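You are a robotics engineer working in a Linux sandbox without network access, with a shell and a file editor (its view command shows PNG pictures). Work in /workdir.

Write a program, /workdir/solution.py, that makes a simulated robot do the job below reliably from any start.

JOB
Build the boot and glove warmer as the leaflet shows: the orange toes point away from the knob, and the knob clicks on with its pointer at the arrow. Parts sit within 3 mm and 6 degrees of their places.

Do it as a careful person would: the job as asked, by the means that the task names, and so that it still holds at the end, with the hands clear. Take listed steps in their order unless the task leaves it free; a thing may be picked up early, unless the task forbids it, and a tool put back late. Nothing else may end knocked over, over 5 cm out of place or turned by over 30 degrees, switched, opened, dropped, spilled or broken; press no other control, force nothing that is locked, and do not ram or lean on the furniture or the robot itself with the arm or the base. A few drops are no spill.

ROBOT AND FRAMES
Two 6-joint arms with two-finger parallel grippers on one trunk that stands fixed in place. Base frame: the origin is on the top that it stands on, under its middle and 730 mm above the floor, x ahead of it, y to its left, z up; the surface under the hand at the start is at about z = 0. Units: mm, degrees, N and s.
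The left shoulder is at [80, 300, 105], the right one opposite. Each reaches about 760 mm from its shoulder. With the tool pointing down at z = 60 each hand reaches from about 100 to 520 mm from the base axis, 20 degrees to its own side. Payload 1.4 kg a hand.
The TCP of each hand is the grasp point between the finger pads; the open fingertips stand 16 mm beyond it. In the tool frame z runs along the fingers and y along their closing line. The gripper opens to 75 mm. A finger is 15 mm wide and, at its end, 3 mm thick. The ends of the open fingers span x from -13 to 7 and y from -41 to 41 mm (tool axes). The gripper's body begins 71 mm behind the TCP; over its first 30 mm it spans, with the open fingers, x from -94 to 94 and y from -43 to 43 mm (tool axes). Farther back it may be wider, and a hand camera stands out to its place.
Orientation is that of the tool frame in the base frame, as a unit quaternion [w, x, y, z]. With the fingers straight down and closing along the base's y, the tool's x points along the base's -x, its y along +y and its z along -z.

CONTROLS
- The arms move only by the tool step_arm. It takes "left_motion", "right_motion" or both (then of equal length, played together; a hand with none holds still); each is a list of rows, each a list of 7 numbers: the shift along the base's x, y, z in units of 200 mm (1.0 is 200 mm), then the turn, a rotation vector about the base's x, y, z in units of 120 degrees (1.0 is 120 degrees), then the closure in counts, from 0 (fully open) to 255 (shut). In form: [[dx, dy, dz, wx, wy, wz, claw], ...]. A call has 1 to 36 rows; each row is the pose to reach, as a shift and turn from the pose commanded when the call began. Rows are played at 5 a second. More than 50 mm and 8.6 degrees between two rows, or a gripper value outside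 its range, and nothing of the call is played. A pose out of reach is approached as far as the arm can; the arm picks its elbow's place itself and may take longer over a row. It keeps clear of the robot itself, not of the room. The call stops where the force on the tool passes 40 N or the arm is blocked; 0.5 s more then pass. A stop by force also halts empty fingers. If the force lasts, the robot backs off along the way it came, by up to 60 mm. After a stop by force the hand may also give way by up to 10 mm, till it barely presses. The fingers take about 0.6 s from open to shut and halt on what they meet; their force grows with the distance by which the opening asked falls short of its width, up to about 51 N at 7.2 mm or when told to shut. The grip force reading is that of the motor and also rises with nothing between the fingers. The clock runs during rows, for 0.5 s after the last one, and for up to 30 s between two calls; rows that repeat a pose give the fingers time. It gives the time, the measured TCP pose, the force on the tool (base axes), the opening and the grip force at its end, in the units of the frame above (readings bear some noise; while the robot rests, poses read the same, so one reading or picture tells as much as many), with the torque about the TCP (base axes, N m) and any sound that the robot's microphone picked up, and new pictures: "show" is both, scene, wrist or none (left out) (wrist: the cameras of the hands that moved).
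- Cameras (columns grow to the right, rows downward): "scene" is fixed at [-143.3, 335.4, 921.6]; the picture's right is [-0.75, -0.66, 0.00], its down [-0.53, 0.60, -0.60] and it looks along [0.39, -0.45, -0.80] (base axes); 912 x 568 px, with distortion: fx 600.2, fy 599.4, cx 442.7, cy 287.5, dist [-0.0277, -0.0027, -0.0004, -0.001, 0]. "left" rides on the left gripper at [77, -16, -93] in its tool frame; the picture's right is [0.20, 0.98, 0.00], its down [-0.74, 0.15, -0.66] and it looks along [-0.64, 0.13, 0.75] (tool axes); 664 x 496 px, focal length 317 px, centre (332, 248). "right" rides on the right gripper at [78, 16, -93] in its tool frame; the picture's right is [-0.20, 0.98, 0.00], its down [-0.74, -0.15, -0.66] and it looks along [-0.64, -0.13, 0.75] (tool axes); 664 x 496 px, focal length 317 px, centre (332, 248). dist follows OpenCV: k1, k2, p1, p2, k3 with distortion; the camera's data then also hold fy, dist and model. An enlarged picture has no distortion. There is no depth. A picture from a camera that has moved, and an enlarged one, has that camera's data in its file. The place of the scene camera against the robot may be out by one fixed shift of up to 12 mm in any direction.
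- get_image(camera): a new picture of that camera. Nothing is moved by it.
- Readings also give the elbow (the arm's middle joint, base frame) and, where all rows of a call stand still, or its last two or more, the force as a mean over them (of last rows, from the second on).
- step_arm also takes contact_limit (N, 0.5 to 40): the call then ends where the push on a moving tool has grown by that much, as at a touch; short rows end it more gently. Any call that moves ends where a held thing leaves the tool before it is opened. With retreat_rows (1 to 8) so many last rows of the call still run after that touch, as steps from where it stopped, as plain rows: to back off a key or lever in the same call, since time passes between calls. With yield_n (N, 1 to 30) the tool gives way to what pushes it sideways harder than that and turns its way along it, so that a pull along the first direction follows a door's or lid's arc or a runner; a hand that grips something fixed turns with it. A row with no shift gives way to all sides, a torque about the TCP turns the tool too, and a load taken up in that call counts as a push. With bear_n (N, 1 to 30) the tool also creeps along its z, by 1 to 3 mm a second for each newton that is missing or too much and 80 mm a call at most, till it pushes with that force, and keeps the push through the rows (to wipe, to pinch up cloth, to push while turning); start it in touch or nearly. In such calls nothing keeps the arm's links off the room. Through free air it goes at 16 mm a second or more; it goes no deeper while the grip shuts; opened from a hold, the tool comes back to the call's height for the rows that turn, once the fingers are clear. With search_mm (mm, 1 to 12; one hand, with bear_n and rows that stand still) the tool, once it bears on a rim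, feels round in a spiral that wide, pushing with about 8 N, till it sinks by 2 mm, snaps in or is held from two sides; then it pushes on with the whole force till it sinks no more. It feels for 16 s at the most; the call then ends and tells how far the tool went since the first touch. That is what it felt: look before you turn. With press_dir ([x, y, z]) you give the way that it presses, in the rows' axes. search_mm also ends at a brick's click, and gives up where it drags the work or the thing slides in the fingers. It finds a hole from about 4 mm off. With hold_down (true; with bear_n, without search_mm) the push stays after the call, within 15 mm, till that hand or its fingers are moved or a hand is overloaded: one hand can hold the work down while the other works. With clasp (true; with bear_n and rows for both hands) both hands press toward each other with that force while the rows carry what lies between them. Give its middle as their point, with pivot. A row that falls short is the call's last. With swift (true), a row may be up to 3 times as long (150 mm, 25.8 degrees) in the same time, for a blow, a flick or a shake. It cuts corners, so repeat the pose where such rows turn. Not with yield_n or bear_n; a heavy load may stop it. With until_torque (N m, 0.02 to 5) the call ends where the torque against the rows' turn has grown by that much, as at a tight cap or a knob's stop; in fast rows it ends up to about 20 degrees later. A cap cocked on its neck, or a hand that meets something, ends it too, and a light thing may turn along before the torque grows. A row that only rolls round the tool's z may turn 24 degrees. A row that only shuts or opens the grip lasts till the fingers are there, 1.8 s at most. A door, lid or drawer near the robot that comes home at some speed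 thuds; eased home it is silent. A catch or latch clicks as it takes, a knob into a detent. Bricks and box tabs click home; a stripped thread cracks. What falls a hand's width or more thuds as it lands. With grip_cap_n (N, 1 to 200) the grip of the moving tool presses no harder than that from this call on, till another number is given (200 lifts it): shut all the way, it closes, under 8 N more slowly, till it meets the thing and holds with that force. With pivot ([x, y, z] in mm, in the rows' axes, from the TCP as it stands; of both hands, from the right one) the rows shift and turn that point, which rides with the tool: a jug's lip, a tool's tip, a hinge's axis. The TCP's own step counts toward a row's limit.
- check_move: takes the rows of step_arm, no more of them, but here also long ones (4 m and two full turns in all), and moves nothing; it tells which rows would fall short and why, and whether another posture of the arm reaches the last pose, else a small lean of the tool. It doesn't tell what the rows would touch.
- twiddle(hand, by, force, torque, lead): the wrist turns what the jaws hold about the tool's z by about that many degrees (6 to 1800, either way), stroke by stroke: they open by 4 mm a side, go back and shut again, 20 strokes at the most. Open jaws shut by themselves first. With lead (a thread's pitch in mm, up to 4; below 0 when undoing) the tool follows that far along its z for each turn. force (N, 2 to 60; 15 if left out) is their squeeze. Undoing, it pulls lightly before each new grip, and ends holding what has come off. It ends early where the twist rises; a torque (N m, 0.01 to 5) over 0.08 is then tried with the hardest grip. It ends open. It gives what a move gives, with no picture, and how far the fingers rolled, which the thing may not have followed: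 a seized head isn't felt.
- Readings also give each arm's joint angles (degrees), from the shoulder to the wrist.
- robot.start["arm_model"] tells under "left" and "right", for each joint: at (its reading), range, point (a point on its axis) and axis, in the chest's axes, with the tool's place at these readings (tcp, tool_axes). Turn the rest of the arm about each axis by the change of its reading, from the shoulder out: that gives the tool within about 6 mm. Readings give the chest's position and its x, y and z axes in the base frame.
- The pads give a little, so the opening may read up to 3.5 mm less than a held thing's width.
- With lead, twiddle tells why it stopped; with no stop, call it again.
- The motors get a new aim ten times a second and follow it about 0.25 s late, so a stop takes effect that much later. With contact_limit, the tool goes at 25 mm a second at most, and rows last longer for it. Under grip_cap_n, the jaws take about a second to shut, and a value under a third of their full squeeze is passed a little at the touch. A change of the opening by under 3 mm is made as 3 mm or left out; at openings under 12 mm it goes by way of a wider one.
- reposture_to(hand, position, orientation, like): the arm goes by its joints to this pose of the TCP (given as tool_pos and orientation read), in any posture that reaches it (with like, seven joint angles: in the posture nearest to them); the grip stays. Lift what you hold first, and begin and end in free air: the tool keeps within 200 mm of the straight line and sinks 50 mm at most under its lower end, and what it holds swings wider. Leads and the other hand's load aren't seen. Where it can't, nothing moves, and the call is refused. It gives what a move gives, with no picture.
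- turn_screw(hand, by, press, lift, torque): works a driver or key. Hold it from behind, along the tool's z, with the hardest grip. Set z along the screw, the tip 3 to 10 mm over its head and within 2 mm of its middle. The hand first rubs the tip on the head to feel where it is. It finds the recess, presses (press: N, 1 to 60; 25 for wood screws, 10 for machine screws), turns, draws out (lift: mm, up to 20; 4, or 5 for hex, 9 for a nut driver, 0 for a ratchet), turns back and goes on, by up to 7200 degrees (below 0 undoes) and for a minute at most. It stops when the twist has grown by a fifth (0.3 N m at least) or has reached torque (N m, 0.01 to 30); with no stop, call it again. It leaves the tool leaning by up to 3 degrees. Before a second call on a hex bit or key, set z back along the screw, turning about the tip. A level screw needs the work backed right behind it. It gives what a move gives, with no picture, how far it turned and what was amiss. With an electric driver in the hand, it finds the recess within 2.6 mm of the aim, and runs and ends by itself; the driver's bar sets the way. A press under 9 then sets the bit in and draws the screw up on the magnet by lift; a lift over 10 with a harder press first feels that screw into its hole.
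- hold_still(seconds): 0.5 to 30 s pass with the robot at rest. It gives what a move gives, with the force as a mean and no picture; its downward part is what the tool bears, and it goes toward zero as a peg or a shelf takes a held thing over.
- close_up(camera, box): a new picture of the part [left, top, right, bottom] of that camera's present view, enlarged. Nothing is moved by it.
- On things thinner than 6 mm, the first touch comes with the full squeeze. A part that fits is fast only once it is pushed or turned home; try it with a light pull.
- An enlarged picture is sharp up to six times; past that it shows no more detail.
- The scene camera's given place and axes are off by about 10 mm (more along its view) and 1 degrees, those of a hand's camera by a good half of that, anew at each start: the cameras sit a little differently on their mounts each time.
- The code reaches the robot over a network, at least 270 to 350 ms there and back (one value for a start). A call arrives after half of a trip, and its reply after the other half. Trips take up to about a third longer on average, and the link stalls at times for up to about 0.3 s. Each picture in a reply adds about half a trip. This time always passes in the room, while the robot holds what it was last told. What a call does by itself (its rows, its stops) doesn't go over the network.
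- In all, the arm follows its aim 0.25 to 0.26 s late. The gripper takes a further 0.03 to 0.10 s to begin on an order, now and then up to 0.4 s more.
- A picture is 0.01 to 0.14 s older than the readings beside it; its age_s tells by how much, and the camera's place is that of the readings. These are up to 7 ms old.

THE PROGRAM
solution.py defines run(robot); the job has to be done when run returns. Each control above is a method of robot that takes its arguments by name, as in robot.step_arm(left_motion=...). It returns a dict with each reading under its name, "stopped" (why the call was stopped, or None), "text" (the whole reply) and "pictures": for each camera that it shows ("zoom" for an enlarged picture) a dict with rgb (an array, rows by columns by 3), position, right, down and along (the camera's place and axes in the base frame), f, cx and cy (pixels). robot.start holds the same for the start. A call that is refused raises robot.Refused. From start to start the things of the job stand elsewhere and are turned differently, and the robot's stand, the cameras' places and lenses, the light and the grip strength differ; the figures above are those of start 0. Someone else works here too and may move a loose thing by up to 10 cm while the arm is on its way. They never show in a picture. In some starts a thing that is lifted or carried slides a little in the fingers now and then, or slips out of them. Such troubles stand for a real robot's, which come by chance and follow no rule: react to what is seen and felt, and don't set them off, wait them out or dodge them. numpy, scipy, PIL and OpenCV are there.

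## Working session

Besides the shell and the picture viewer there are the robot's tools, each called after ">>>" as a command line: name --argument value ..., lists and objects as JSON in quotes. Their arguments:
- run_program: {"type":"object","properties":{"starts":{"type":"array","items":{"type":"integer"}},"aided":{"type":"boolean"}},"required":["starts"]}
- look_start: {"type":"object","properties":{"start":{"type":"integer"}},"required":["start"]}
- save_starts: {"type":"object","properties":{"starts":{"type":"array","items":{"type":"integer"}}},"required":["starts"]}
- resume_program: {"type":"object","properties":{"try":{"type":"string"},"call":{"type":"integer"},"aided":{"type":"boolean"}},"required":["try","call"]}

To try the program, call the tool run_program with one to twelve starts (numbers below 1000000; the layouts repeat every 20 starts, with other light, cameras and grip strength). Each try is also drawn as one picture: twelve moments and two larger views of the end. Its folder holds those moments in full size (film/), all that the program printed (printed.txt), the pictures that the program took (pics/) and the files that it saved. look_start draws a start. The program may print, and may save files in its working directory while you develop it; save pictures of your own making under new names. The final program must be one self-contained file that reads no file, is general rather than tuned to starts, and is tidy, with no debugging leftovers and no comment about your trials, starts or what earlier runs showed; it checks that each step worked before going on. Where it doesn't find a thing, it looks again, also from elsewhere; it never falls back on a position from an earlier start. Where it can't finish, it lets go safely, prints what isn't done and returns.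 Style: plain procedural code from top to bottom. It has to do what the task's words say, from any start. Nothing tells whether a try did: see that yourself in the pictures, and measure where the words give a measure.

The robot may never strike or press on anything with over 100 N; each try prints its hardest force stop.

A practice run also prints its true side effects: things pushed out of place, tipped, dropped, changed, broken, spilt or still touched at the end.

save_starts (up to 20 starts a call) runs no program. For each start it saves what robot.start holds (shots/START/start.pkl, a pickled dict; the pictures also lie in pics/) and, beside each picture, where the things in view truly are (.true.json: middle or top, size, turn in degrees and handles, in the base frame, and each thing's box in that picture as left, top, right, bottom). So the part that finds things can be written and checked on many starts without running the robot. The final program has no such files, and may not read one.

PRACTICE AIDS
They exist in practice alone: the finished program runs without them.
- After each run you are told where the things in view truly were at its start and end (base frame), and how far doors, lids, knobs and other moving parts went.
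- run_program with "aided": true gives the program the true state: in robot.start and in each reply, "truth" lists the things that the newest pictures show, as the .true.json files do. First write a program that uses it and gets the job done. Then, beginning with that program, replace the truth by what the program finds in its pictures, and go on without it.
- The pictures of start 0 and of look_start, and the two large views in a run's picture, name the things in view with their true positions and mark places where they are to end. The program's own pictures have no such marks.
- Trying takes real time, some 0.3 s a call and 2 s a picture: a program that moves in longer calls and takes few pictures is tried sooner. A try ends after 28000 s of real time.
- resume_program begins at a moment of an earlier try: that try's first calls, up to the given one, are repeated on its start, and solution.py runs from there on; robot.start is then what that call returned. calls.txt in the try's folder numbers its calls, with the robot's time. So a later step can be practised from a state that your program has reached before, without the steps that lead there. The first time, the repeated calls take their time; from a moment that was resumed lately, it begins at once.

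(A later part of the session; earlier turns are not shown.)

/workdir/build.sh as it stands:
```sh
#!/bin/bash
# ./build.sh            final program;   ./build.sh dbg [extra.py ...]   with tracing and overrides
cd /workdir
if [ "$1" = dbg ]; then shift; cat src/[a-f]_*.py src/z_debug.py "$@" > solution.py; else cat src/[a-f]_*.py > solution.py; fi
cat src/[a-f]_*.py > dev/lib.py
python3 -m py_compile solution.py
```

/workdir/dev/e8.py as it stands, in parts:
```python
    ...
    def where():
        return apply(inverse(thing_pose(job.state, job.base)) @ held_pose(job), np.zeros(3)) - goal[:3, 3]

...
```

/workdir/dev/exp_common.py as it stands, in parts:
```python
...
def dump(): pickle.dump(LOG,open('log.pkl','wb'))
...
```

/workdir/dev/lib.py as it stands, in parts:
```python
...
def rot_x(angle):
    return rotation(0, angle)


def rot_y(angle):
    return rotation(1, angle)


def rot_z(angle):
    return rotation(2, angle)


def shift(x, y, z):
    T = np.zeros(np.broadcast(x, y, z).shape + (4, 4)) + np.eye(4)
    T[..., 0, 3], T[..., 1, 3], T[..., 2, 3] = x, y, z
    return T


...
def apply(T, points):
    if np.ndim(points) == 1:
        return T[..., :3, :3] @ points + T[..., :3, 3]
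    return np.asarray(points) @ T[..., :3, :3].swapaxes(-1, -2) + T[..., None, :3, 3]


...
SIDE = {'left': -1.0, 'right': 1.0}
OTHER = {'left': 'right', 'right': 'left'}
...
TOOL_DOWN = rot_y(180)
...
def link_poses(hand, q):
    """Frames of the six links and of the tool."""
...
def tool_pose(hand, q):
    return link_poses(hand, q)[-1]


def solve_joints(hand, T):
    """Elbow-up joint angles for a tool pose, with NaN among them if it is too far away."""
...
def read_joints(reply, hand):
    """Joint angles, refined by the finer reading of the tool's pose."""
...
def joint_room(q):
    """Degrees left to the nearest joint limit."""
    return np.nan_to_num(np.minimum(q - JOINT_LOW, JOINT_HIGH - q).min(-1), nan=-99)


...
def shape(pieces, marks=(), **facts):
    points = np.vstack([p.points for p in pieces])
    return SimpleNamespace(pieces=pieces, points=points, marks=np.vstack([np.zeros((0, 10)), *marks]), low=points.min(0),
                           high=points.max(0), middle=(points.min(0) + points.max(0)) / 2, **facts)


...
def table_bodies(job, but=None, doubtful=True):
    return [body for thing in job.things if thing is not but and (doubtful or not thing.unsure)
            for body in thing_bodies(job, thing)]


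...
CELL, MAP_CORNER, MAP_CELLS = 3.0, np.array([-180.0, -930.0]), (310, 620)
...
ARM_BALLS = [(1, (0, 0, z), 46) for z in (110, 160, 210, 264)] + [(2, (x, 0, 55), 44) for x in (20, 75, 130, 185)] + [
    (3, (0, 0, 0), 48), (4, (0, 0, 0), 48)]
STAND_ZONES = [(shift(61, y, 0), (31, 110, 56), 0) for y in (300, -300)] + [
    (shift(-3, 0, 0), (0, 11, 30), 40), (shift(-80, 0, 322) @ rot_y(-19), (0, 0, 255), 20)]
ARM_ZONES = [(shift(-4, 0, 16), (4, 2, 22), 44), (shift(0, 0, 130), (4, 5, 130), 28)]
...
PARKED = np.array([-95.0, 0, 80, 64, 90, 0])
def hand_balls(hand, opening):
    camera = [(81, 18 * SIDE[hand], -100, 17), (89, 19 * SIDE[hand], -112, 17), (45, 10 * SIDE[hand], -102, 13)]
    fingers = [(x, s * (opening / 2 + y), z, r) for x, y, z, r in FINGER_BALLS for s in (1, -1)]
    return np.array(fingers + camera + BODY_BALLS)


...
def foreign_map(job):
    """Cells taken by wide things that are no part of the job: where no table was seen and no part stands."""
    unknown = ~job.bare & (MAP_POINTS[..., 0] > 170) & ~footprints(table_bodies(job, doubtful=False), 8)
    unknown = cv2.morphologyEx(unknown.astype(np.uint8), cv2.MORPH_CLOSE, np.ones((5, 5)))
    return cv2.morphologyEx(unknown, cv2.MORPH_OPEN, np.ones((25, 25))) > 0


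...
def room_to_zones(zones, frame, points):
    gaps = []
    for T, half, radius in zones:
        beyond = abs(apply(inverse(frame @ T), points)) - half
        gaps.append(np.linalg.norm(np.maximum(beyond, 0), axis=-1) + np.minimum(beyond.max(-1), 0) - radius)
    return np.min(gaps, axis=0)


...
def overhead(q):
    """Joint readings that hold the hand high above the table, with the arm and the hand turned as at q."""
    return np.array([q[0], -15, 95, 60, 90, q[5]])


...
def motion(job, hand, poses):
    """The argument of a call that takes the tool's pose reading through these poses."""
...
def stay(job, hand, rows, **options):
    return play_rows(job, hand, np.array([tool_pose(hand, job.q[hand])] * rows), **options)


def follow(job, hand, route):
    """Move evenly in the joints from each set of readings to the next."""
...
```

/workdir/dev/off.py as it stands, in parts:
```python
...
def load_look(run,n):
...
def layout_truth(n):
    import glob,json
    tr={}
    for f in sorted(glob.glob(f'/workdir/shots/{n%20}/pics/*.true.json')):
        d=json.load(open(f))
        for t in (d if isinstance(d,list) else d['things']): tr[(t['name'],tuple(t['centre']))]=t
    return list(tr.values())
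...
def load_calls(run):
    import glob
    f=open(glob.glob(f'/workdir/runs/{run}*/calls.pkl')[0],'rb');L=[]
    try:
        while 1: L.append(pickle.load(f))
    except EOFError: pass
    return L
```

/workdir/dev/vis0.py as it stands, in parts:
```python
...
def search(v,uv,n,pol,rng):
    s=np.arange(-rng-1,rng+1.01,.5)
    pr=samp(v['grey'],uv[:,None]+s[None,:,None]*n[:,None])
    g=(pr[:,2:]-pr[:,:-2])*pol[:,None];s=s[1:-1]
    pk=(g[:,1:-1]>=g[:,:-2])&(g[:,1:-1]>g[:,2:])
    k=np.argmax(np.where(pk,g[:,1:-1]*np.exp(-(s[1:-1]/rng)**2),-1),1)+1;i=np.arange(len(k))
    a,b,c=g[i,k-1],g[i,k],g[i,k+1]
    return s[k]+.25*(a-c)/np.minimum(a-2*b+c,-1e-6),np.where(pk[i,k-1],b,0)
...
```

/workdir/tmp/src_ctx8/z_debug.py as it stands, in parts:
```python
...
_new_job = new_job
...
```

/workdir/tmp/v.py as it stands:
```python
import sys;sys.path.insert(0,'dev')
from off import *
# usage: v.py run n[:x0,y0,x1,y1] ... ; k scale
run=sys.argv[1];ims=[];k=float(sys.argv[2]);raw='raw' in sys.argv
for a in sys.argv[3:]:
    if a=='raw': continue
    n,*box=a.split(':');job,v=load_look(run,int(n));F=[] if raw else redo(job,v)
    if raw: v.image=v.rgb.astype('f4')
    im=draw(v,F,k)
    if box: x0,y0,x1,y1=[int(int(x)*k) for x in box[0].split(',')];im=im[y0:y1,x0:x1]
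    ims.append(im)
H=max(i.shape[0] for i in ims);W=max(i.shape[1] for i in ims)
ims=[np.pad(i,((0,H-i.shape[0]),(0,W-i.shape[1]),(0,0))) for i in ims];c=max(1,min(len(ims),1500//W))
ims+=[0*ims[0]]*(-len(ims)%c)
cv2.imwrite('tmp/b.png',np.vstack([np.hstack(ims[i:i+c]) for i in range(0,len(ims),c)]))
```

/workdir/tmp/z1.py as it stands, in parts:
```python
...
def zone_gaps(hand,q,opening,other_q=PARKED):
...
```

```bash
cd /workdir; python3 tmp/odd.py 021 | cut -c1-1500; grep -v "^   base\|held slip" runs/021_start89/trace.txt | sed -n 30,110p | cut -c1-170
```

```text
start132 | look*3 ; PICK c68 knob right at [ 131 -375 426] tilt 0 $30 TIGHT-16 ; c112:filter 8→31.8 ; TROUBLE c304 the right arm was held up on its way ; TROUBLE c314 the right arm was held up on its way ; PICK c314 glove right at [ 46 150 0] tilt 36 $38 TIGHT0 | done 12 calls 477 looks 136 real 1043 s 
start2027 | look*1 ; c53:filter 8→38.9 ; c54:filter 12→11.8 | done 12 calls 405 looks 123 real 924 s c
start2029 | look*2 ; PICK c35 boot right at [ 36 174 158] tilt 42 $40 TIGHT8 ; TROUBLE c47 the right arm was held up on its way ; PICK c47 boot right at [ 37 174 158] tilt 24 $51 TIGHT0 ; c101:filter 8→33.2 ; c137:knob 8→9.5 ; c138:knob 12→3.4 ; c228:short 8→-0.2 ; look*1 ; rePICK c434 boot right at [ 324 -565 524] tilt -12 $30 TIGHT16 STANCE 0.6 w42 ; TROUBLE c436 the right arm was held up on its way ; PICK c436 boot right at [ 324 -565 524] tilt -6 $37 TIGHT16 STANCE 0.6 w42 ; TROUBLE c437 the right arm was held up on its way ; PICK c437 boot right at [ 324 -565 524] tilt -12 $45 TIGHT8 STANCE 0.6 w42 ; TROUBLE c438 the right arm was held up on its way ; PICK c438 boot right at [ 324 -565 524] tilt -24 $49 TIGHT16 STANCE 0.6 w42 ; c440 stopped in row 5 (right hand): the force on the tool passed its limit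 at 40 N (t ; TROUBLE c440 the right arm was held up on its way ; PICK c440 boot right at [ 324 -565 524] tilt -18 $58 TIGHT8 STANCE 0.6 w42 ; PICK c470 boot left at [119 71 270] tilt 66 $5 STANCE 0.6 w42 | done 12 calls 503 looks 135 real 1211 s 
start2034 | look*1 ; c52:filter 8→31.7 ; c86:knob 8→0.3 ; SEATED boot [-0.2, -0.1, 0.1, -0.1, 0.5, -8.0] ; SEATED boot [0.5, 0.6, 0.1, -0.1, 0.3, -7.9] ; SEATED boot [0.3, -0.3, 0.0, -0.4, 0.4, -8.0] ; look*2 | done 12 calls 456 looks 124 real 977 s c
start2039 | look*1 ; c89:knob 8→8.1 ; c90:knob 12→-0.8 ; look*1 ; rePICK c227 glove left at [404 442 0] tilt 42 $13 | done 12 calls 401 looks 111 real 869 s c
start2041 | look*1 | done 12 calls 378 looks 109 real 886 s c
start2048 | look*4 ; c70:filter 8→31.6 ; look*1 ; rePICK c232 glove right at [ 471 -426 0] tilt 42 $11 ; c254:glove 8→0.0 | done 12 calls 451 looks 128 real 1059 s 
start89 | look*3 ; PICK c38 boot right at [ 34 175 158] tilt 24 $43 TIGHT0 ; TROUBLE c50 the right arm was held up on its way ; PICK c50 boot left at [ 35 175 158] tilt 12 $52 TIGHT8 ; TROUBLE c64 the left arm was held up on its way ; PICK c64 boot left at [ 35 174 158] tilt -6 $58 TIGHT8 ; TROUBLE c74 the left arm was held up on its way ; PICK c74 boot right at [ 35 174 158] tilt 36 $64 TIGHT0 ; TROUBLE c88 the right arm was held up on its way ; PICK c88 boot left at [ 35 174 158] tilt 6 $73 TIGHT8 ; TROUBLE c102 the left arm was held up on its way ; PICK c102 boot left at [ 35 174 158] tilt 18 $77 TIGHT16 ; TROUBLE c112 the left arm was held up on its way ; PICK c112 boot left at [ 35 174 158] tilt 0 $80 TIGHT8 ; TROUBLE c122 the left arm was held up on its way ; PICK c122 boot left at [ 35 174 158] tilt 0 $87 TIGHT-8 ; TROUBLE c134 the left arm was held up on its way ; PICK c134 boot left at [ 34 174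 158] tilt -12 $102 TIGHT-16 ; TROUBLE c143 the left arm was held up on its way ; PICK c143 boot left at [ 34 174 158] tilt 0 $103 TIGHT16 ; TROUBLE c155 the left arm was held up on its way ; PICK c155 boot left at [ 34 174 158] tilt -12 $121 TIGHT16 ; TROUBLE c164 the left arm was held up on its way ; PICK c164 boot left at [ 34 174 158] tilt -18 $117 TIGHT0 ; TROUBLE c173 the left arm was held up on its way ; TROUBLE c177 the left arm was held up on its way ; TROUBLE c178 the left arm was held up on its way ; look*1 ; TROUBLE c181 the left arm was held up on its way ; look*40
THING short tube [106.  -80.9  -0. ] 
THING short tube [ 160.7 -322.6   -0. ] 
THING long tube [439.7 -38.    0. ] 
THING base [ 266.2 -101.4  359.9] 
THING filter [240.8  88.  234.4] 
THING glove nozzle [ 365.8 -531.2   -0. ] 
THING boot nozzle [ 286.7 -480.8  172.1] 
THING long tube [ 153.  -449.8    0. ] 
THING glove nozzle [407.5  82.   -0. ] ?
THING boot nozzle [ 34.4 175.8 158.1] ?
THING short tube [305.9 240.    0. ] 
THING knob [ 381.6 -435.9  311.7] ?
missing {'knob': 1, 'glove nozzle': 1, 'boot nozzle': 1}
LOOK_AT c28 [407.5  82.   32. ] missing {'knob': 1, 'glove nozzle': 1, 'boot nozzle': 1}
  c29 t95.9 l n20 [ 26.9 672.6 245.6]  F [ 0.4 -4.4 -2.9] w 74.9   
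  c30 t99.3 r n12 [ 315.6 -449.4  301. ]  F [ 0.  -1.8  2.7] w 74.9   
  c31 t102.4 r n11 [322.2 -74.8 294.9]  F [2.5 0.9 2.9] w 74.9   
  c32 t104.3 r n5 [411.5  28.5 179.3]  F [0.  1.3 1.5] w 74.9   
  c33 t105.5 r n1 [411.8  28.  179.4]  F [-1.   0.6 -0.5] w 74.9   
 LOOK 13 0.7s seen ['ba', 'lo', 'fi', 'gl'] shares 0.77/282 0.66/56 0.88/52 0.85/53 0.47/9 0.47/9 0.35/13 play [ 0.05 -0.01  0.02  0.2   0.02  0.01] unsure ['boot nozzle'
LOOK_AT c33 [ 19.9 181.3  28. ] missing {'knob': 1, 'boot nozzle': 1}
  c34 t109.4 r n10 [ 77.3 194.  192. ]  F [-0.9 -6.2 -3.3] w 74.9   
  c35 t110.5 r n1 [ 77.1 193.9 192.2]  F [-0.7 -1.3 -1.3] w 74.9   
 LOOK 14 0.7s seen ['sh', 'sh', 'fi', 'bo', 'sh'] shares 0.93/41 0.92/83 0.96/69 0.90/176 0.96/48 0.14/3 0.14/3 play [ 0.18 -0.06 -0.03  0.05 -0.15  0.15] unsure ['knob']
LOOK_AT c35 [ 381.2 -436.7    9. ] missing {'knob': 1}
  c36 t114.5 r n11 [ 302.4 -106.3  263.4]  F [ 1.  -1.1 -1.5] w 74.9   
  c37 t117.9 r n11 [ 432.1 -419.6  203.6]  F [-4.8 -0.5 -3.9] w 74.9   
  c38 t119.0 r n1 [ 431.8 -420.4  203.6]  F [-0.9  0.3 -0.1] w 74.9   
 LOOK 15 0.1s seen ['kn'] shares 0.85/33 play [ 0.06 -0.01 -0.01 -0.01 -0.08  0.03] unsure []
CHOOSE_PICK c38 boot nozzle
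  (0.8s)
PICK c38 boot nozzle right at [ 34 175 158] tilt 24 $43 TIGHT0
  c39 t123.4 r n10 [ 333.7 -100.4  288.8]  F [1.4 0.4 0.2] w 51.8   
  c40 t127.2 r n14 [ -2.9 190.1 145.6]  F [-0.6 -9.3 -3.3] w 51.8   
  c41 t128.5 r n2 [ -5.6 190.9  90.5]  F [ 0.1 -6.2 -3.1] w 51.8   
  c42 t129.8 r n1 [ -5.7 190.9  90.7]  F [-0.1 -1.5 -1.3] w 51.8   
 LOOK 16 0.2s seen ['bo'] shares 0.97/159 play [ 0.12  0.02  0.02  0.04 -0.07  0.05] unsure []
  c43 t131.4 r n2 [ -4.3 190.1  70.1]  F [0.1 3.  1. ] w 51.8   
  c44 t132.5 r n1 [ -3.7 190.6  73.8]  F [ 0.8 -2.2 -1.4] w 51.8   
  c45 t133.6 r n1 [ -3.8 190.6  74. ]  F [ 0.  -0.3 -0.1] w 51.8   
 LOOK 17 0.2s seen ['bo'] shares 0.97/167 play [ 0.07  0.03  0.02  0.02 -0.03  0.04] unsure []
  c46 t135.3 r n2 [ -4.1 191.4  52.8]  F [-0.3  4.2  0.8] w 51.8   right hand out of reach, approached as far as the arm can: row 2 (row 2: the arm would meet the robot's
  c47 t136.4 r n1 [ -4.  191.4  52.6]  F [0.2 1.4 0.7] w 51.8   right hand out of reach, approached as far as the arm can: row 1 (row 1: the arm would meet the robot's bo
  c48 t137.6 r n1 [ -4.  191.4  52.6]  F [-0.6  1.5  0.4] w 51.8   right hand out of reach, approached as far as the arm can: row 1 (row 1: the arm would meet the robot's
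  c49 t138.7 r n1 [ -4.  191.4  52.6]  F [0.  3.  0.5] w 51.8   right hand out of reach, approached as far as the arm can: row 1 (row 1: the arm would meet the robot's bo
  c50 t139.8 r n1 [ -4.  191.4  52.6]  F [-0.4  2.9  0.9] w 51.8   right hand out of reach, approached as far as the arm can: row 1 (row 1: the arm would meet the robot's
TROUBLE c50 the right arm was held up on its way
CHOOSE_PICK c50 boot nozzle
  (0.8s)
PICK c50 boot nozzle left at [ 35 175 158] tilt 12 $52 TIGHT8
  c51 t142.2 r n3 [ -3.6 192.3 172.5]  F [ 0.4 -7.5 -3.8] w 51.8   
  c52 t147.5 r n22 [ 373.1 -334.9  269.2]  F [2.1 0.9 2.8] w 51.8   
  c53 t151.9 r n17 [  17.3 -675.   257. ]  F [ 0.6  2.2 -2.4] w 51.8   
  c54 t156.9 l n20 [285.1 263.5 260. ]  F [1.1 1.7 2.8] w 54.1   
  c55 t161.8 l n20 [ -4.8 191.1 214.4]  F [ 0.  -1.1  0. ] w 54.1   
  c56 t163.9 l n6 [ -2.3 190.   91.8]  F [-0.8 -0.3 -0.5] w 54.1   
  c57 t165.0 l n1 [ -2.4 190.   91.8]  F [-0.6  0.3  0.8] w 54.1   
 LOOK 18 0.2s seen ['bo'] shares 1.00/177 play [ 0.02 -0.01 -0.    0.07 -0.05  0.02] unsure []
  c58 t166.7 l n2 [ -4.8 189.7  73.8]  F [ 0.2 -0.5  1.5] w 54.1   
  c59 t167.9 l n1 [ -4.6 189.7  73.9]  F [-0.4 -0.8  0.1] w 54.1   
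 LOOK 19 0.2s seen ['bo'] shares 0.99/177 play [-0.    0.    0.02  0.04 -0.03  0.02] unsure []
  c60 t169.6 l n2 [ -4.6 190.6  57.1]  F [-0.7 -1.6  1.1] w 54.1   left hand out of reach, approached as far as the arm can: row 2 (row 2: the arm would meet the robot's 
  c61 t170.7 l n1 [ -4.6 190.6  57.1]  F [-0.9 -0.4  0.4] w 54.1   left hand out of reach, approached as far as the arm can: row 1 (row 1: the arm would meet the robot's 
  c62 t171.8 l n1 [ -4.6 190.6  57.1]  F [-0.9 -0.2 -0.3] w 54.1   left hand out of reach, approached as far as the arm can: row 1 (row 1: the arm would meet the robot's 
  c63 t172.9 l n1 [ -4.6 190.6  57.1]  F [-0.3 -0.7  0. ] w 54.1   left hand out of reach, approached as far as the arm can: row 1 (row 1: the arm would meet the robot's 
  c64 t174.0 l n1 [ -4.6 190.6  57.1]  F [-0.3 -0.7 -0.3] w 54.1   left hand out of reach, approached as far as the arm can: row 1 (row 1: the arm would meet the robot's 
TROUBLE c64 the left arm was held up on its way
CHOOSE_PICK c64 boot nozzle
  (0.7s)
PICK c64 boot nozzle left at [ 35 174 158] tilt -6 $58 TIGHT8
  c65 t176.2 l n2 [ -4.1 191.9 105.6]  F [ 0.8 -0.3 -2.1] w 54.1   
  c66 t177.7 l n3 [ -4.2 189.4  93.9]  F [ 3.6  1.5 -2.2] w 54.1   
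  c67 t178.8 l n1 [ -4.2 189.5  93.4]  F [ 1.6 -0.6 -0.9] w 54.1   
 LOOK 20 0.2s seen ['bo'] shares 0.99/194 play [ 0.02  0.   -0.   -0.02 -0.09  0.04] unsure []
  c68 t180.6 l n2 [ -4.6 189.5  75.6]  F [ 0.4 -0.7  0.9] w 54.1   
  c69 t181.7 l n1 [ -4.3 189.4  75.7]  F [-0.1 -0.2  0.1] w 54.1   
 LOOK 21 0.2s seen ['bo'] shares 0.98/195 play [ 0.05  0.    0.   -0.04 -0.13  0.  ] unsure []
  c70 t183.1 l n2 [ -4.4 189.8  67. ]  F [-0.9  1.1 -0.2] w 54.1   left hand out of reach, approached as far as the arm can: row 1 (row 1: the arm would meet the robot's 
  c71 t184.2 l n2 [ -4.4 189.8  67. ]  F [-0.6 -0.1  1.5] w 54.1   left hand out of reach, approached as far as the arm can: row 1 (row 1: the arm would meet the robot's 
  c72 t185.4 l n2 [ -4.4 189.8  67. ]  F [ 0.  -0.2  0.2] w 54.1   left hand out of reach, approached as far as the arm can: row 1 (row 1: the arm would meet the robot's 
  c73 t186.5 l n2 [ -4.4 189.8  67. ]  F [ 0.1 -0.1 -0.3] w 54.1   left hand out of reach, approached as far as the arm can: row 1 (row 1: the arm would meet the robot's 
```

```bash
cd /workdir && cat > tmp/z2.py <<'E'
import sys;sys.path.insert(0,'dev');sys.path.insert(0,'tmp')
from off import *
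from z1 import zone_gaps
import re,glob
B=[]
for run in sys.argv[1:]:
    seen=[]
    for n,name,kw,r in load_calls(run):
        if name!='step_arm' or 'would meet' not in r['text']: continue
        hand=[k for k in kw if 'motion' in k][0].split('_')[0];q=read_joints(r,hand)
        if any(abs(q-s).max()<2 for s in seen): continue
        seen.append(q);op=r[hand+'_grip_width'];g=zone_gaps(hand,q,op,read_joints(r,OTHER[hand]))
        m=re.search(r"would meet (.*?)[,)]",r['text'])
        print(run[4:],n,hand[0],np.round(r[hand+'_tool_pos']),q.round().astype(int),'%.1f %s %s'%g[0],'| %.1f %s %s'%g[1],'op',op,m.group(1)[:30])
E
OMP_NUM_THREADS=1 python3 tmp/z2.py 021_start89 021_start2029 021_start132; grep -m1 "would meet" runs/021_start89/trace.txt | cut -c60-400; grep -n "STAND =" -A6 src/b_models.py
```

```text
start89 46 r [  4. 178.  55.] [ 93  48  52  72  66 -64] 3.7 stand0 (4, -29, -4, 6) | 41.5 oth0 (-45, -38, -55, 17) op 51.8 the robot's body; short by 4.0
start89 60 l [ -2. 194.  59.] [121 -25 138  74  76 -84] 10.1 own0 (1, -44, -53, 12) | 11.6 stand0 (4, -31, -4, 6) op 54.1 the robot's body; short by 11.
start89 70 l [  2. 191.  71.] [138 -20 135  75  91 -65] 9.4 stand0 (3, -29, 11, 6) | 17.9 own0 (1, -44, -53, 12) op 54.1 the robot's body; short by 6.0
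start89 84 r [  3. 179.  56.] [ 89  43  63  63  55 -66] 5.1 stand0 (4, -29, -4, 6) | 39.6 oth0 (-45, -38, -55, 17) op 51.8 the robot's body; short by 8.0
start89 98 l [ -0. 194.  71.] [127 -25 136  76  81 -78] 11.7 stand0 (3, -29, 11, 6) | 14.4 own0 (1, -44, -53, 12) op 54.1 the robot's body; short by 8.0
start89 108 l [ -2. 195.  66.] [114 -16 133  81  71 -95] 12.4 stand0 (3, -30, 11, 6) | 17.8 own0 (2, -37, -27, 9) op 57.9 the robot's body; short by 6.0
start89 118 l [  2. 192.  71.] [132 -22 135  76  86 -72] 9.5 stand0 (3, -29, 11, 6) | 15.9 own0 (2, -36, -27, 9) op 54.1 the robot's body; short by 8.0
start89 130 l [ -3. 199.  69.] [101 -24 137  76  90  77] 9.5 stand0 (-10, 29, 7, 6) | 12.5 own0 (-32, 32, -24, 13) op 54.1 the robot's body; short by 6.0
start89 139 l [ -5. 199.  63.] [ 93 -11 136  77  83  66] 7.7 stand0 (-10, 30, 7, 6) | 17.6 own0 (1, 45, -53, 12) op 57.9 the robot's body; short by 10.
start89 151 l [  1. 194.  67.] [131 -14 132  78  84 -74] 10.4 stand0 (3, -30, 11, 6) | 19.1 own0 (2, -37, -27, 9) op 57.9 the robot's body; short by 15.
start89 160 l [  2. 190.  65.] [139  -8 132  77  92 -63] 8.8 stand0 (3, -30, 11, 6) | 23.7 own0 (2, -37, -27, 9) op 57.9 the robot's body; short by 14.
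start89 169 l [  3. 190.  74.] [153 -19 137  74 104 -50] 7.5 stand0 (3, -27, 11, 6) | 13.9 own0 (1, -42, -53, 12) op 51.8 the robot's body; short by 8.0
start2029 43 r [  4. 179.  62.] [ 88  32  82  43  53 -59] 4.6 stand0 (4, -30, -4, 6) | 46.1 oth0 (-45, -39, -55, 17) op 53.9 the robot's body; short by 16.
start132 300 r [ 44. 158.  39.] [ 89  17 113   5  80 -10] 6.3 stand0 (-10, -33, 7, 6) | 10.0 stand2 (81, 18, -100, 17) op 63.8 the robot's body; short by 11.
start132 310 r [ 47. 160.  54.] [ 88  14 118  -1  78  -9] 4.7 stand0 (-10, -33, 7, 6) | 12.9 stand2 (81, 18, -100, 17) op 63.8 the robot's body; short by 9.0
 51.8   right hand out of reach, approached as far as the arm can: row 2 (row 2: the arm would meet the robot's body; short by 4.0 mm and 0.0 degrees)
183:STAND = shape([turned([(48, 0), (48, 45), (35, 110)]), rod(*POLE, 28)]
184-              + [turned([(45, 0), (45, 70)], 60, y) for y in (300, -300)]
185-              + [block((22, y - 102, 0), (98, y + 102, 8)) for y in (300, -300)], colours=['black', 'pale', 'blue'])
186-
187-
188-def arm_shape(f, with_hand):
189-    """Generous shape of an arm with the link frames f."""
```

```bash
cd /workdir && python3 tmp/v.py 021_start89 1 14 17 19 21 raw
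```

```text
(no output)
```

View /workdir/tmp/b.png

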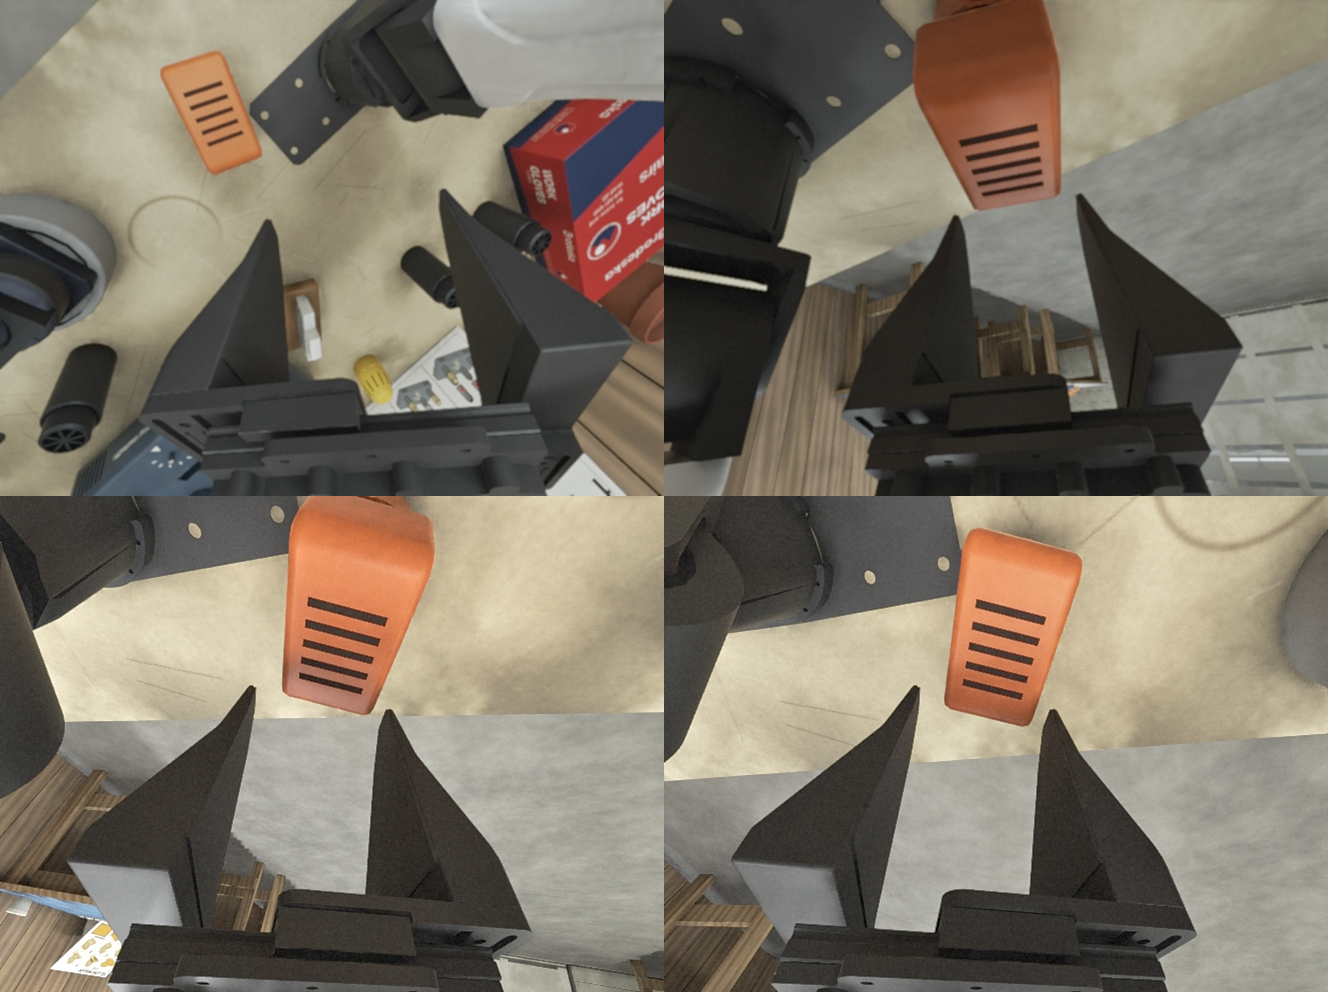

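```bash
cd /workdir && grep -v "^   base\|held slip" runs/021_start2029/trace.txt | awk '/ c42[4-9] /{p=1} p{print} / c452 /{exit}' | cut -c1-250
```

```text
  c424 t774.7 r n1 [ 308.7 -154.6  265.4] part [ 42.9 -54.  230.6] F [-0.8  0.3  1.6] w 41.2   
  c425 t776.8 r n3 [ 308.8 -154.7  265.4]  F [0.7 0.3 1.4] w 64.1   
  c426 t778.4 r n4 [ 307.1 -154.1  319.5]  F [-0.5 -2.5 -4.2] w 64.1   
  c427 t779.4 r n1 [ 307.2 -154.3  319.8]  F [-0.3 -0.5 -1.1] w 64.1   
 LOOK 118 0.2s seen ['ba'] shares 0.91/109 play [-0.02 -0.04 -0.01  0.03  0.07 -0.02] unsure []
SEATED boot nozzle [-0.1  0.1  0.1  0.2  0.3  0.1] 0.98/62 est-true [12.4 -1.4  0. ] true [312.0, -154.0, 258.0] yaw -90.0 tilt 0
CHOOSE_PICK c427 boot nozzle
  (1.8s)
PICK c427 boot nozzle right at [ 286 -478  171] tilt 0 $20
  c428 t783.0 r n2 [ 307.9 -154.4  369.7]  F [1.3 1.8 1.5] w 64.1   
  c429 t785.8 r n9 [ 284.8 -477.   303.8]  F [-2.1  1.1 -5.2] w 64.1   
  c430 t787.8 r n6 [ 289.1 -478.7   92.3]  F [ 2.3 -2.2  2. ] w 64.1   
  c431 t788.8 r n1 [ 288.5 -478.4   91.2]  F [ 0.  -0.2  0.3] w 64.1   
 LOOK 119 1.2s seen [] shares 0.07/14 0.07/14 0.61/43 0.54/28 0.61/43 0.54/28 0.56/28 play [-0.    0.01  0.01 -0.02 -0.03  0.  ] unsure ['boot nozzle']
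LOOK_AT c431 [ 324.4 -565.6   21.7] missing {'boot nozzle': 1}
  c432 t791.5 r n2 [ 286.7 -478.8  138.3]  F [ 0.4  0.7 -2.5] w 75.1   
  c433 t795.2 r n14 [ 390.1 -522.2  203.9]  F [-3.3 -0.8 -2.3] w 75.1   
  c434 t796.2 r n1 [ 390.1 -522.1  203.9]  F [-0.8 -0.7 -0.4] w 75.1   
 LOOK 120 0.1s seen ['bo'] shares 0.98/176 play [ 0.01 -0.01 -0.01 -0.02 -0.   -0.01] unsure []
CHOOSE_PICK c434 boot nozzle
  (8.5s)
PICK c434 boot nozzle right at [ 324 -565  524] tilt -12 $30 TIGHT16 STANCE 0.6 w42
  c435 t809.2 r n16 [ 327.8 -566.8  221.1]  F [ 0.4 -0.5 -0.2] w 58.0   
  c436 t810.9 r n4 [ 338.7 -576.8  129.2]  F [1.3 0.1 4.2] w 58.0   
TROUBLE c436 the right arm was held up on its way
CHOOSE_PICK c436 boot nozzle
  (8.6s)
PICK c436 boot nozzle right at [ 324 -565  524] tilt -6 $37 TIGHT16 STANCE 0.6 w42
  c437 t820.5 r n1 [ 340.5 -583.9  127.2]  F [0.9 0.1 8.6] w 58.3   
TROUBLE c437 the right arm was held up on its way
CHOOSE_PICK c437 boot nozzle
  (8.8s)
PICK c437 boot nozzle right at [ 324 -565  524] tilt -12 $45 TIGHT8 STANCE 0.6 w42
  c438 t831.0 r n4 [ 315.3 -555.3  192.2]  F [ 1.5  0.  -1.4] w 54.2   
TROUBLE c438 the right arm was held up on its way
CHOOSE_PICK c438 boot nozzle
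  (8.2s)
PICK c438 boot nozzle right at [ 324 -565  524] tilt -24 $49 TIGHT16 STANCE 0.6 w42
  c439 t840.7 r n3 [ 282.6 -525.6  263.7]  F [-0.9  1.8 -3.1] w 58.3   
  c440 t842.8 r n5 [ 327.7 -563.3  130.9]  F [-0.1 -0.2 -0.6] w 58.3  stopped in row 5 (right hand): the force on the tool passed its limit at 40 N (the readings are from after the stops so far: 1, the hardest at 40 N
TROUBLE c440 the right arm was held up on its way
CHOOSE_PICK c440 boot nozzle
  (9.1s)
PICK c440 boot nozzle right at [ 324 -565  524] tilt -18 $58 TIGHT8 STANCE 0.6 w42
  c441 t853.2 r n2 [ 328.8 -562.2  102.7]  F [-1.1  3.2 -1.1] w 54.2   stops so far: 1, the hardest at 40 N
  c442 t854.2 r n1 [ 328.6 -562.3  102.7]  F [0.9 1.5 1.1] w 54.2   
 LOOK 121 0.2s seen ['bo'] shares 0.98/169 play [ 0.07  0.   -0.   -0.01 -0.07  0.03] unsure []
  c443 t855.7 r n2 [ 328.4 -561.7   87.6]  F [-2.4  5.2  3.1] w 53.9   stops so far: 1, the hardest at 40 N
  c444 t856.8 r n1 [ 327.2 -563.1   84. ]  F [-0.7  4.5  4.5] w 53.9   stops so far: 1, the hardest at 40 N
  c445 t857.9 r n1 [ 326.2 -564.3   80.1]  F [-4.1  6.5  2.7] w 53.9   stops so far: 1, the hardest at 40 N
  c446 t859.0 r n1 [ 326.1 -564.7   80.4]  F [1.1 4.3 3.8] w 53.6   stops so far: 1, the hardest at 40 N
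  c447 t860.0 r n1 [ 325.7 -565.3   80.4]  F [-0.8  7.5  2.6] w 53.6   stops so far: 1, the hardest at 40 N
  c448 t861.1 r n1 [ 325.8 -565.2   80.3]  F [-0.3  5.7  3.2] w 53.6   
 LOOK 122 0.2s seen ['bo'] shares 0.99/203 play [ 0.17  0.01  0.01 -0.02 -0.17  0.08] unsure []
  c449 t862.8 r n3 [ 333.4 -576.9   49.8]  F [-1.2  4.9  4.4] w 53.9   stops so far: 1, the hardest at 40 N
  c450 t864.0 r n2 [ 321.8 -572.9   36.2]  F [-1.2  4.6  4.6] w 53.9   stops so far: 1, the hardest at 40 N
  c451 t865.1 r n1 [ 319.5 -565.8   33. ]  F [-2.6  2.3 -0.5] w 54.2   stops so far: 1, the hardest at 40 N
  c452 t866.1 r n1 [ 322.9 -567.6   33.2]  F [-1.3  1.4 -0.8] w 54.2   stops so far: 1, the hardest at 40 N
```

```bash
cd /workdir && cat > tmp/m1.py <<'E'
import sys;sys.path.insert(0,'dev')
from off import *
run,n=sys.argv[1],int(sys.argv[2])
ims=[]
for k in (n-1,n,n+1):
    job,v=load_look(run,k);ims.append(v.rgb[...,::-1])
im=np.where(job.bare[...,None],(150,200,220),(60,60,60)).astype('u1');im[foreign_map(job)]=(200,80,80)
for f,T in table_bodies(job):
    for p in f.pieces: cv2.polylines(im,[cv2.convexHull(((apply(T,p.points)[:,:2]-MAP_CORNER)/CELL)[:,::-1].astype('i4'))],True,(0,0,255))
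for t in layout_truth(int(run.split('start')[1])):
    if 'box' in t['name']:
        print(t['name'],t['centre'],t['size'],t['yaw'])
        c=cv2.boxPoints(((t['centre'][0],t['centre'][1]),t['size'][:2],t['yaw']));cv2.polylines(im,[((c-MAP_CORNER)/CELL)[:,::-1].astype('i4')],True,(0,255,0))
im=im[::-1,::-1];im=cv2.resize(im[:,im.shape[1]//2-100:],(664,496),interpolation=cv2.INTER_AREA)
cv2.imwrite('tmp/b.png',np.vstack([np.hstack(ims[:2]),np.hstack([ims[2],im])]))
E
OMP_NUM_THREADS=1 python3 tmp/m1.py 021_start2029 120
```

```text
work glove box [400.0, 495.0, 40.0] [190.0, 300.0, 80.0] -92.0
```

View /workdir/tmp/b.png

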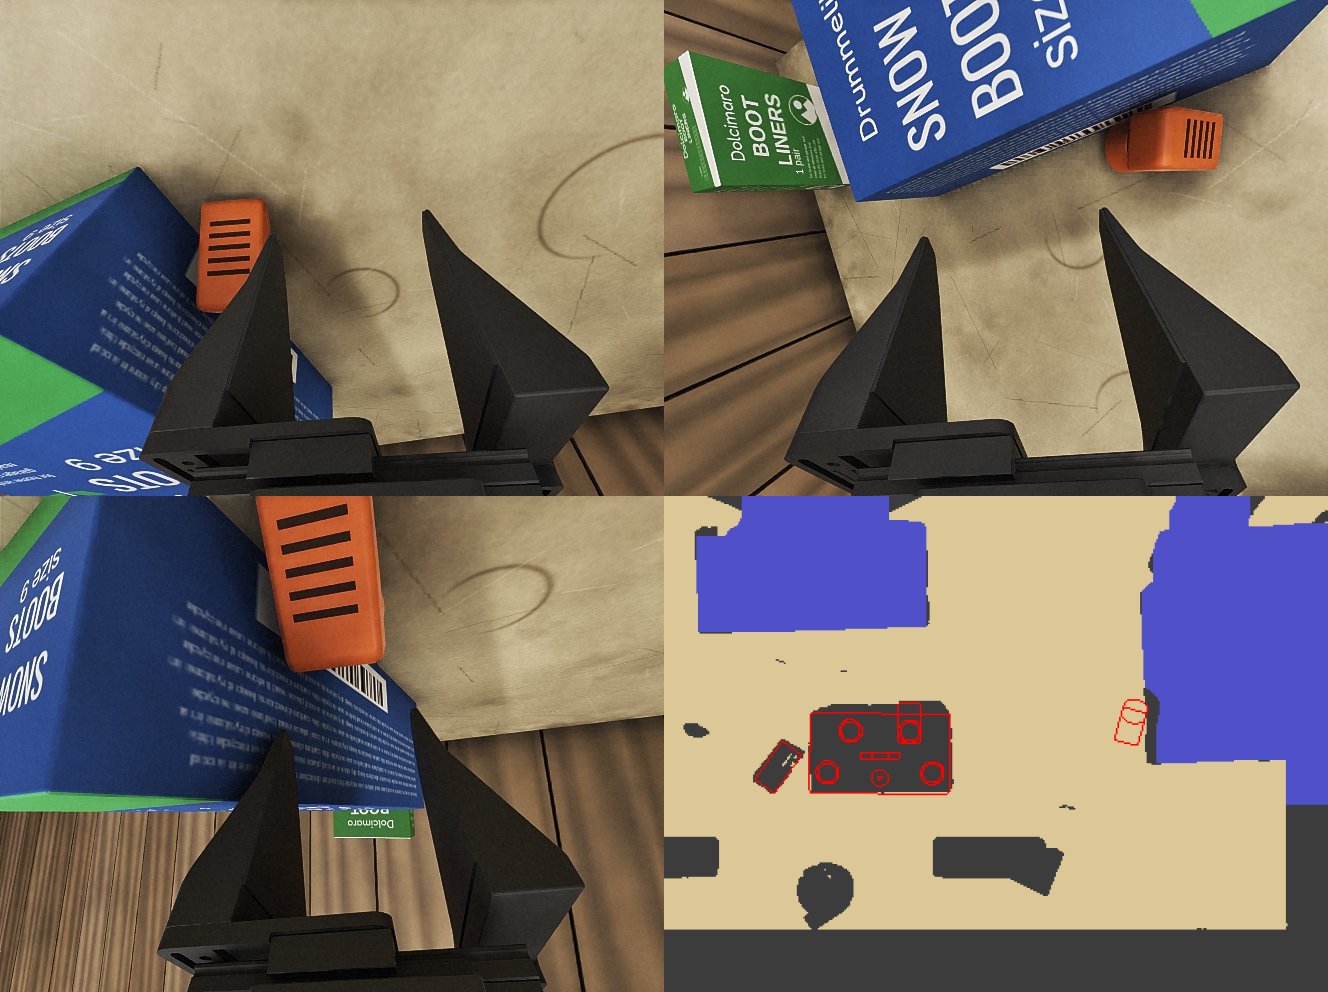

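```bash
cd /workdir
cat > tmp/g1.py <<'E'
def run(robot):
    import re
    job = _new_job(robot); rng = np.random.default_rng(int(os.getcwd().split('start')[1])); out = []
    def zgap(hand, q, op):
        balls = hand_balls(hand, op); links = link_poses(hand, q)
        c = np.concatenate([apply(links[-1], balls[:, :3])] + [apply(links[l], [at]) for l, at, _ in ARM_BALLS], axis=1); r = np.r_[balls[:, 3], [b[2] for b in ARM_BALLS]]
        g = np.minimum(room_to_zones(STAND_ZONES, np.eye(4), c), room_to_zones(ARM_ZONES, link_poses(OTHER[hand], PARKED)[1], c))
        g[:, :len(balls)] = np.minimum(g[:, :len(balls)], room_to_zones(ARM_ZONES, links[1], c[:, :len(balls)]))
        g = g - r
        return g.min(1), g.argmin(1)
    for hand in SIDE:
        x, y, _ = tool_pose(hand, job.q[hand])[:3, 3]
        follow(job, hand, [solve_joints(hand, shift(x, y, 200) @ rot_z(SIDE[hand] * job.q[hand][0]) @ rot_y(-22) @ TOOL_DOWN), overhead(job.q[hand]), PARKED])
    for hand in SIDE:
        s = SIDE[hand]
        for op in (40, 54, 75):
            job.opening[hand] = op
            follow(job, hand, [overhead(np.array([30.0, 0, 0, 0, 0, 0]))]); stay(job, hand, 4)
            n = 60000
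            T = shift(rng.uniform(-50, 200, n), s * rng.uniform(-260, 500, n), rng.uniform(12, 90, n)) @ rot_z(rng.uniform(0, 360, n)) @ rot_y(-rng.uniform(-35, 65, n)) @ TOOL_DOWN @ rot_x(rng.uniform(-16, 16, n) * (rng.random(n) < .5))
            q = solve_joints(hand, T); ok = (joint_room(q) > 3) & (joint_room(solve_joints(hand, shift(0, 0, 50) @ T)) > 1); T, q = T[ok], q[ok]
            g, which = zgap(hand, q, op); ok = (g > 16) & (g < 30) & ((which < 16) | (rng.random(len(g)) < .3)); T, q, g = T[ok], q[ok], g[ok]
            grad = np.stack([zgap(hand, solve_joints(hand, shift(*e) @ T), op)[0] - g for e in np.eye(3)], 1)
            d = -grad / np.linalg.norm(grad, axis=1)[:, None]
            ok = (joint_room(solve_joints(hand, shift(*(30 * d).T) @ T)) > 0.5) & (zgap(hand, solve_joints(hand, shift(0, 0, 50) @ T), op)[0] > 14)
            for T0, d0 in list(zip(T[ok], d[ok]))[:200]:
                top = solve_joints(hand, shift(0, 0, 50) @ T0)
                way = np.vstack([np.linspace(job.q[hand], overhead(top), 8, endpoint=False)[1:], np.linspace(overhead(top), top, 6)])
                P = np.concatenate([tool_pose(hand, way), shift(*(np.array([0, 15, 30, 45])[:, None] * d0).T) @ T0])
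                rows = np.array(motion(job, hand, P)[hand + '_motion'])
                for k in range(1, len(rows)):
                    v = rows[k, 3:6]; w = v - 3 * v / np.linalg.norm(v)
                    if np.linalg.norm(w - rows[k - 1, 3:6]) < np.linalg.norm(v - rows[k - 1, 3:6]): rows[k, 3:6] = w
                try: text = robot.check_move(**{hand + '_motion': rows.tolist()})['text']
                except robot.Refused as e: text = 'REFUSED ' + str(e)
                out.append((hand, op, P, text[:400], job.q[OTHER[hand]], job.reply[hand + '_tool_pos'], job.q[hand]))
            pickle.dump(out, open('probe.pkl', 'wb'))
        follow(job, hand, [PARKED])
    print(len(out))
E
head -9 src/z_debug.py; ./build.sh dbg tmp/g1.py
```

```text
# ================================================================ DEBUG ONLY
import pickle, time, sys, traceback, copy
np.set_printoptions(precision=1, suppress=True, linewidth=200)
DBG = SimpleNamespace(n=0, job=None, looks=0, truth=[], log=open('trace.txt', 'w'), fits=[], calls=open('calls.pkl', 'wb'), zoom=False, resume=None, t0=time.time(), limit=3600, max_looks=220)
_KIND = {'air filter': 'filter', 'timer knob': 'knob', 'filter rest': 'rest', 'warmer base': 'base'}
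```

```bash
cd /workdir && sed -i 's/    import re$/    import re, os/' tmp/g1.py && ./build.sh dbg tmp/g1.py
```

```text
(no output)
```

>>> run_program --starts '[1,2]' --aided true

```text
start 1: the program ran to its end; ended at 410 s after 1220 calls; force stops 0; side effects: none; picture: runs/022_start1/film.png
truly, at the start (base frame, mm): short tube middle [390.0, 13.0, 44.0], turned 14.0 degrees; short tube middle [419.0, -163.0, 44.0], turned -103.0 degrees; short tube middle [459.0, -415.0, 44.0], turned 51.0 degrees; short tube middle [361.0, -311.0, 44.0], turned 15.0 degrees; long tube middle [282.0, 190.0, 59.0], turned -126.0 degrees; boot nozzle middle [451.0, 161.0, 28.0], turned -128.0 degrees; glove nozzle middle [130.0, 47.0, 32.0], turned 7.0 degrees; long tube middle [195.0, -308.0, 59.0], turned 138.0 degrees; boot nozzle middle [328.0, -470.0, 28.0], turned -29.0 degrees; glove nozzle middle [81.0, -77.0, 32.0], turned -53.0 degrees; air filter middle [254.0, 78.0, 36.0], turned 3.0 degrees; timer knob middle [266.0, -325.0, 9.0], turned 132.0 degrees; work glove box middle [400.0, 495.0, 40.0], turned -92.0 degrees; warmer base middle [255.0, -100.0, 39.0], turned -90.0 degrees; filter rest middle [254.0, 78.0, 9.0], turned 3.0 degrees; leaflet middle [617.0, -109.0, 133.0], turned -89.0 degrees
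truly, at the end (base frame, mm): short tube middle [390.0, 13.0, 44.0], turned 14.0 degrees; short tube middle [419.0, -163.0, 44.0], turned -103.0 degrees; short tube middle [459.0, -415.0, 44.0], turned 51.0 degrees; short tube middle [361.0, -311.0, 44.0], turned 15.0 degrees; long tube middle [282.0, 190.0, 59.0], turned -126.0 degrees; boot nozzle middle [451.0, 161.0, 28.0], turned -128.0 degrees; glove nozzle middle [130.0, 47.0, 32.0], turned 7.0 degrees; long tube middle [195.0, -308.0, 59.0], turned 138.0 degrees; boot nozzle middle [328.0, -470.0, 28.0], turned -29.0 degrees; glove nozzle middle [81.0, -77.0, 32.0], turned -53.0 degrees; air filter middle [254.0, 78.0, 36.0], turned 3.0 degrees; timer knob middle [266.0, -325.0, 9.0], turned 132.0 degrees; snow boot box middle [400.0, -695.0, 60.0], turned -88.0 degrees
1200

start 2: the program ran to its end; ended at 447 s after 1220 calls; force stops 0; side effects: none; picture: runs/022_start2/film.png
truly, at the start (base frame, mm): short tube middle [404.0, 294.0, 44.0], turned 81.0 degrees; short tube middle [217.0, 679.0, 44.0], turned -66.0 degrees; short tube middle [411.0, -25.0, 44.0], turned -18.0 degrees; short tube middle [149.0, 16.0, 44.0], turned 116.0 degrees; long tube middle [403.0, 390.0, 59.0], turned 35.0 degrees; boot nozzle middle [245.0, 513.0, 28.0], turned 69.0 degrees; glove nozzle middle [137.0, 764.0, 32.0], turned 75.0 degrees; long tube middle [294.0, 54.0, 59.0], turned 125.0 degrees; boot nozzle middle [313.0, -113.0, 28.0], turned 89.0 degrees; glove nozzle middle [399.0, 142.0, 32.0], turned 47.0 degrees; air filter middle [82.0, 436.0, 36.0], turned 11.0 degrees; timer knob middle [175.0, 99.0, 9.0], turned 175.0 degrees; warmer base middle [255.0, 300.0, 39.0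], turned -90.0 degrees; leaflet middle [587.0, 265.0, 133.0], turned -81.0 degrees; snow boot box middle [401.0, -295.0, 60.0], turned -88.0 degrees
truly, at the end (base frame, mm): short tube middle [404.0, 294.0, 44.0], turned 81.0 degrees; short tube middle [217.0, 679.0, 44.0], turned -66.0 degrees; short tube middle [411.0, -25.0, 44.0], turned -18.0 degrees; short tube middle [149.0, 16.0, 44.0], turned 116.0 degrees; long tube middle [403.0, 390.0, 59.0], turned 35.0 degrees; boot nozzle middle [245.0, 513.0, 28.0], turned 69.0 degrees; glove nozzle middle [137.0, 764.0, 32.0], turned 75.0 degrees; long tube middle [294.0, 54.0, 59.0], turned 125.0 degrees; boot nozzle middle [313.0, -113.0, 28.0], turned 89.0 degrees; glove nozzle middle [399.0, 142.0, 32.0], turned 47.0 degrees; timer knob middle [175.0, 99.0, 9.0], turned 175.0 degrees
1200
```

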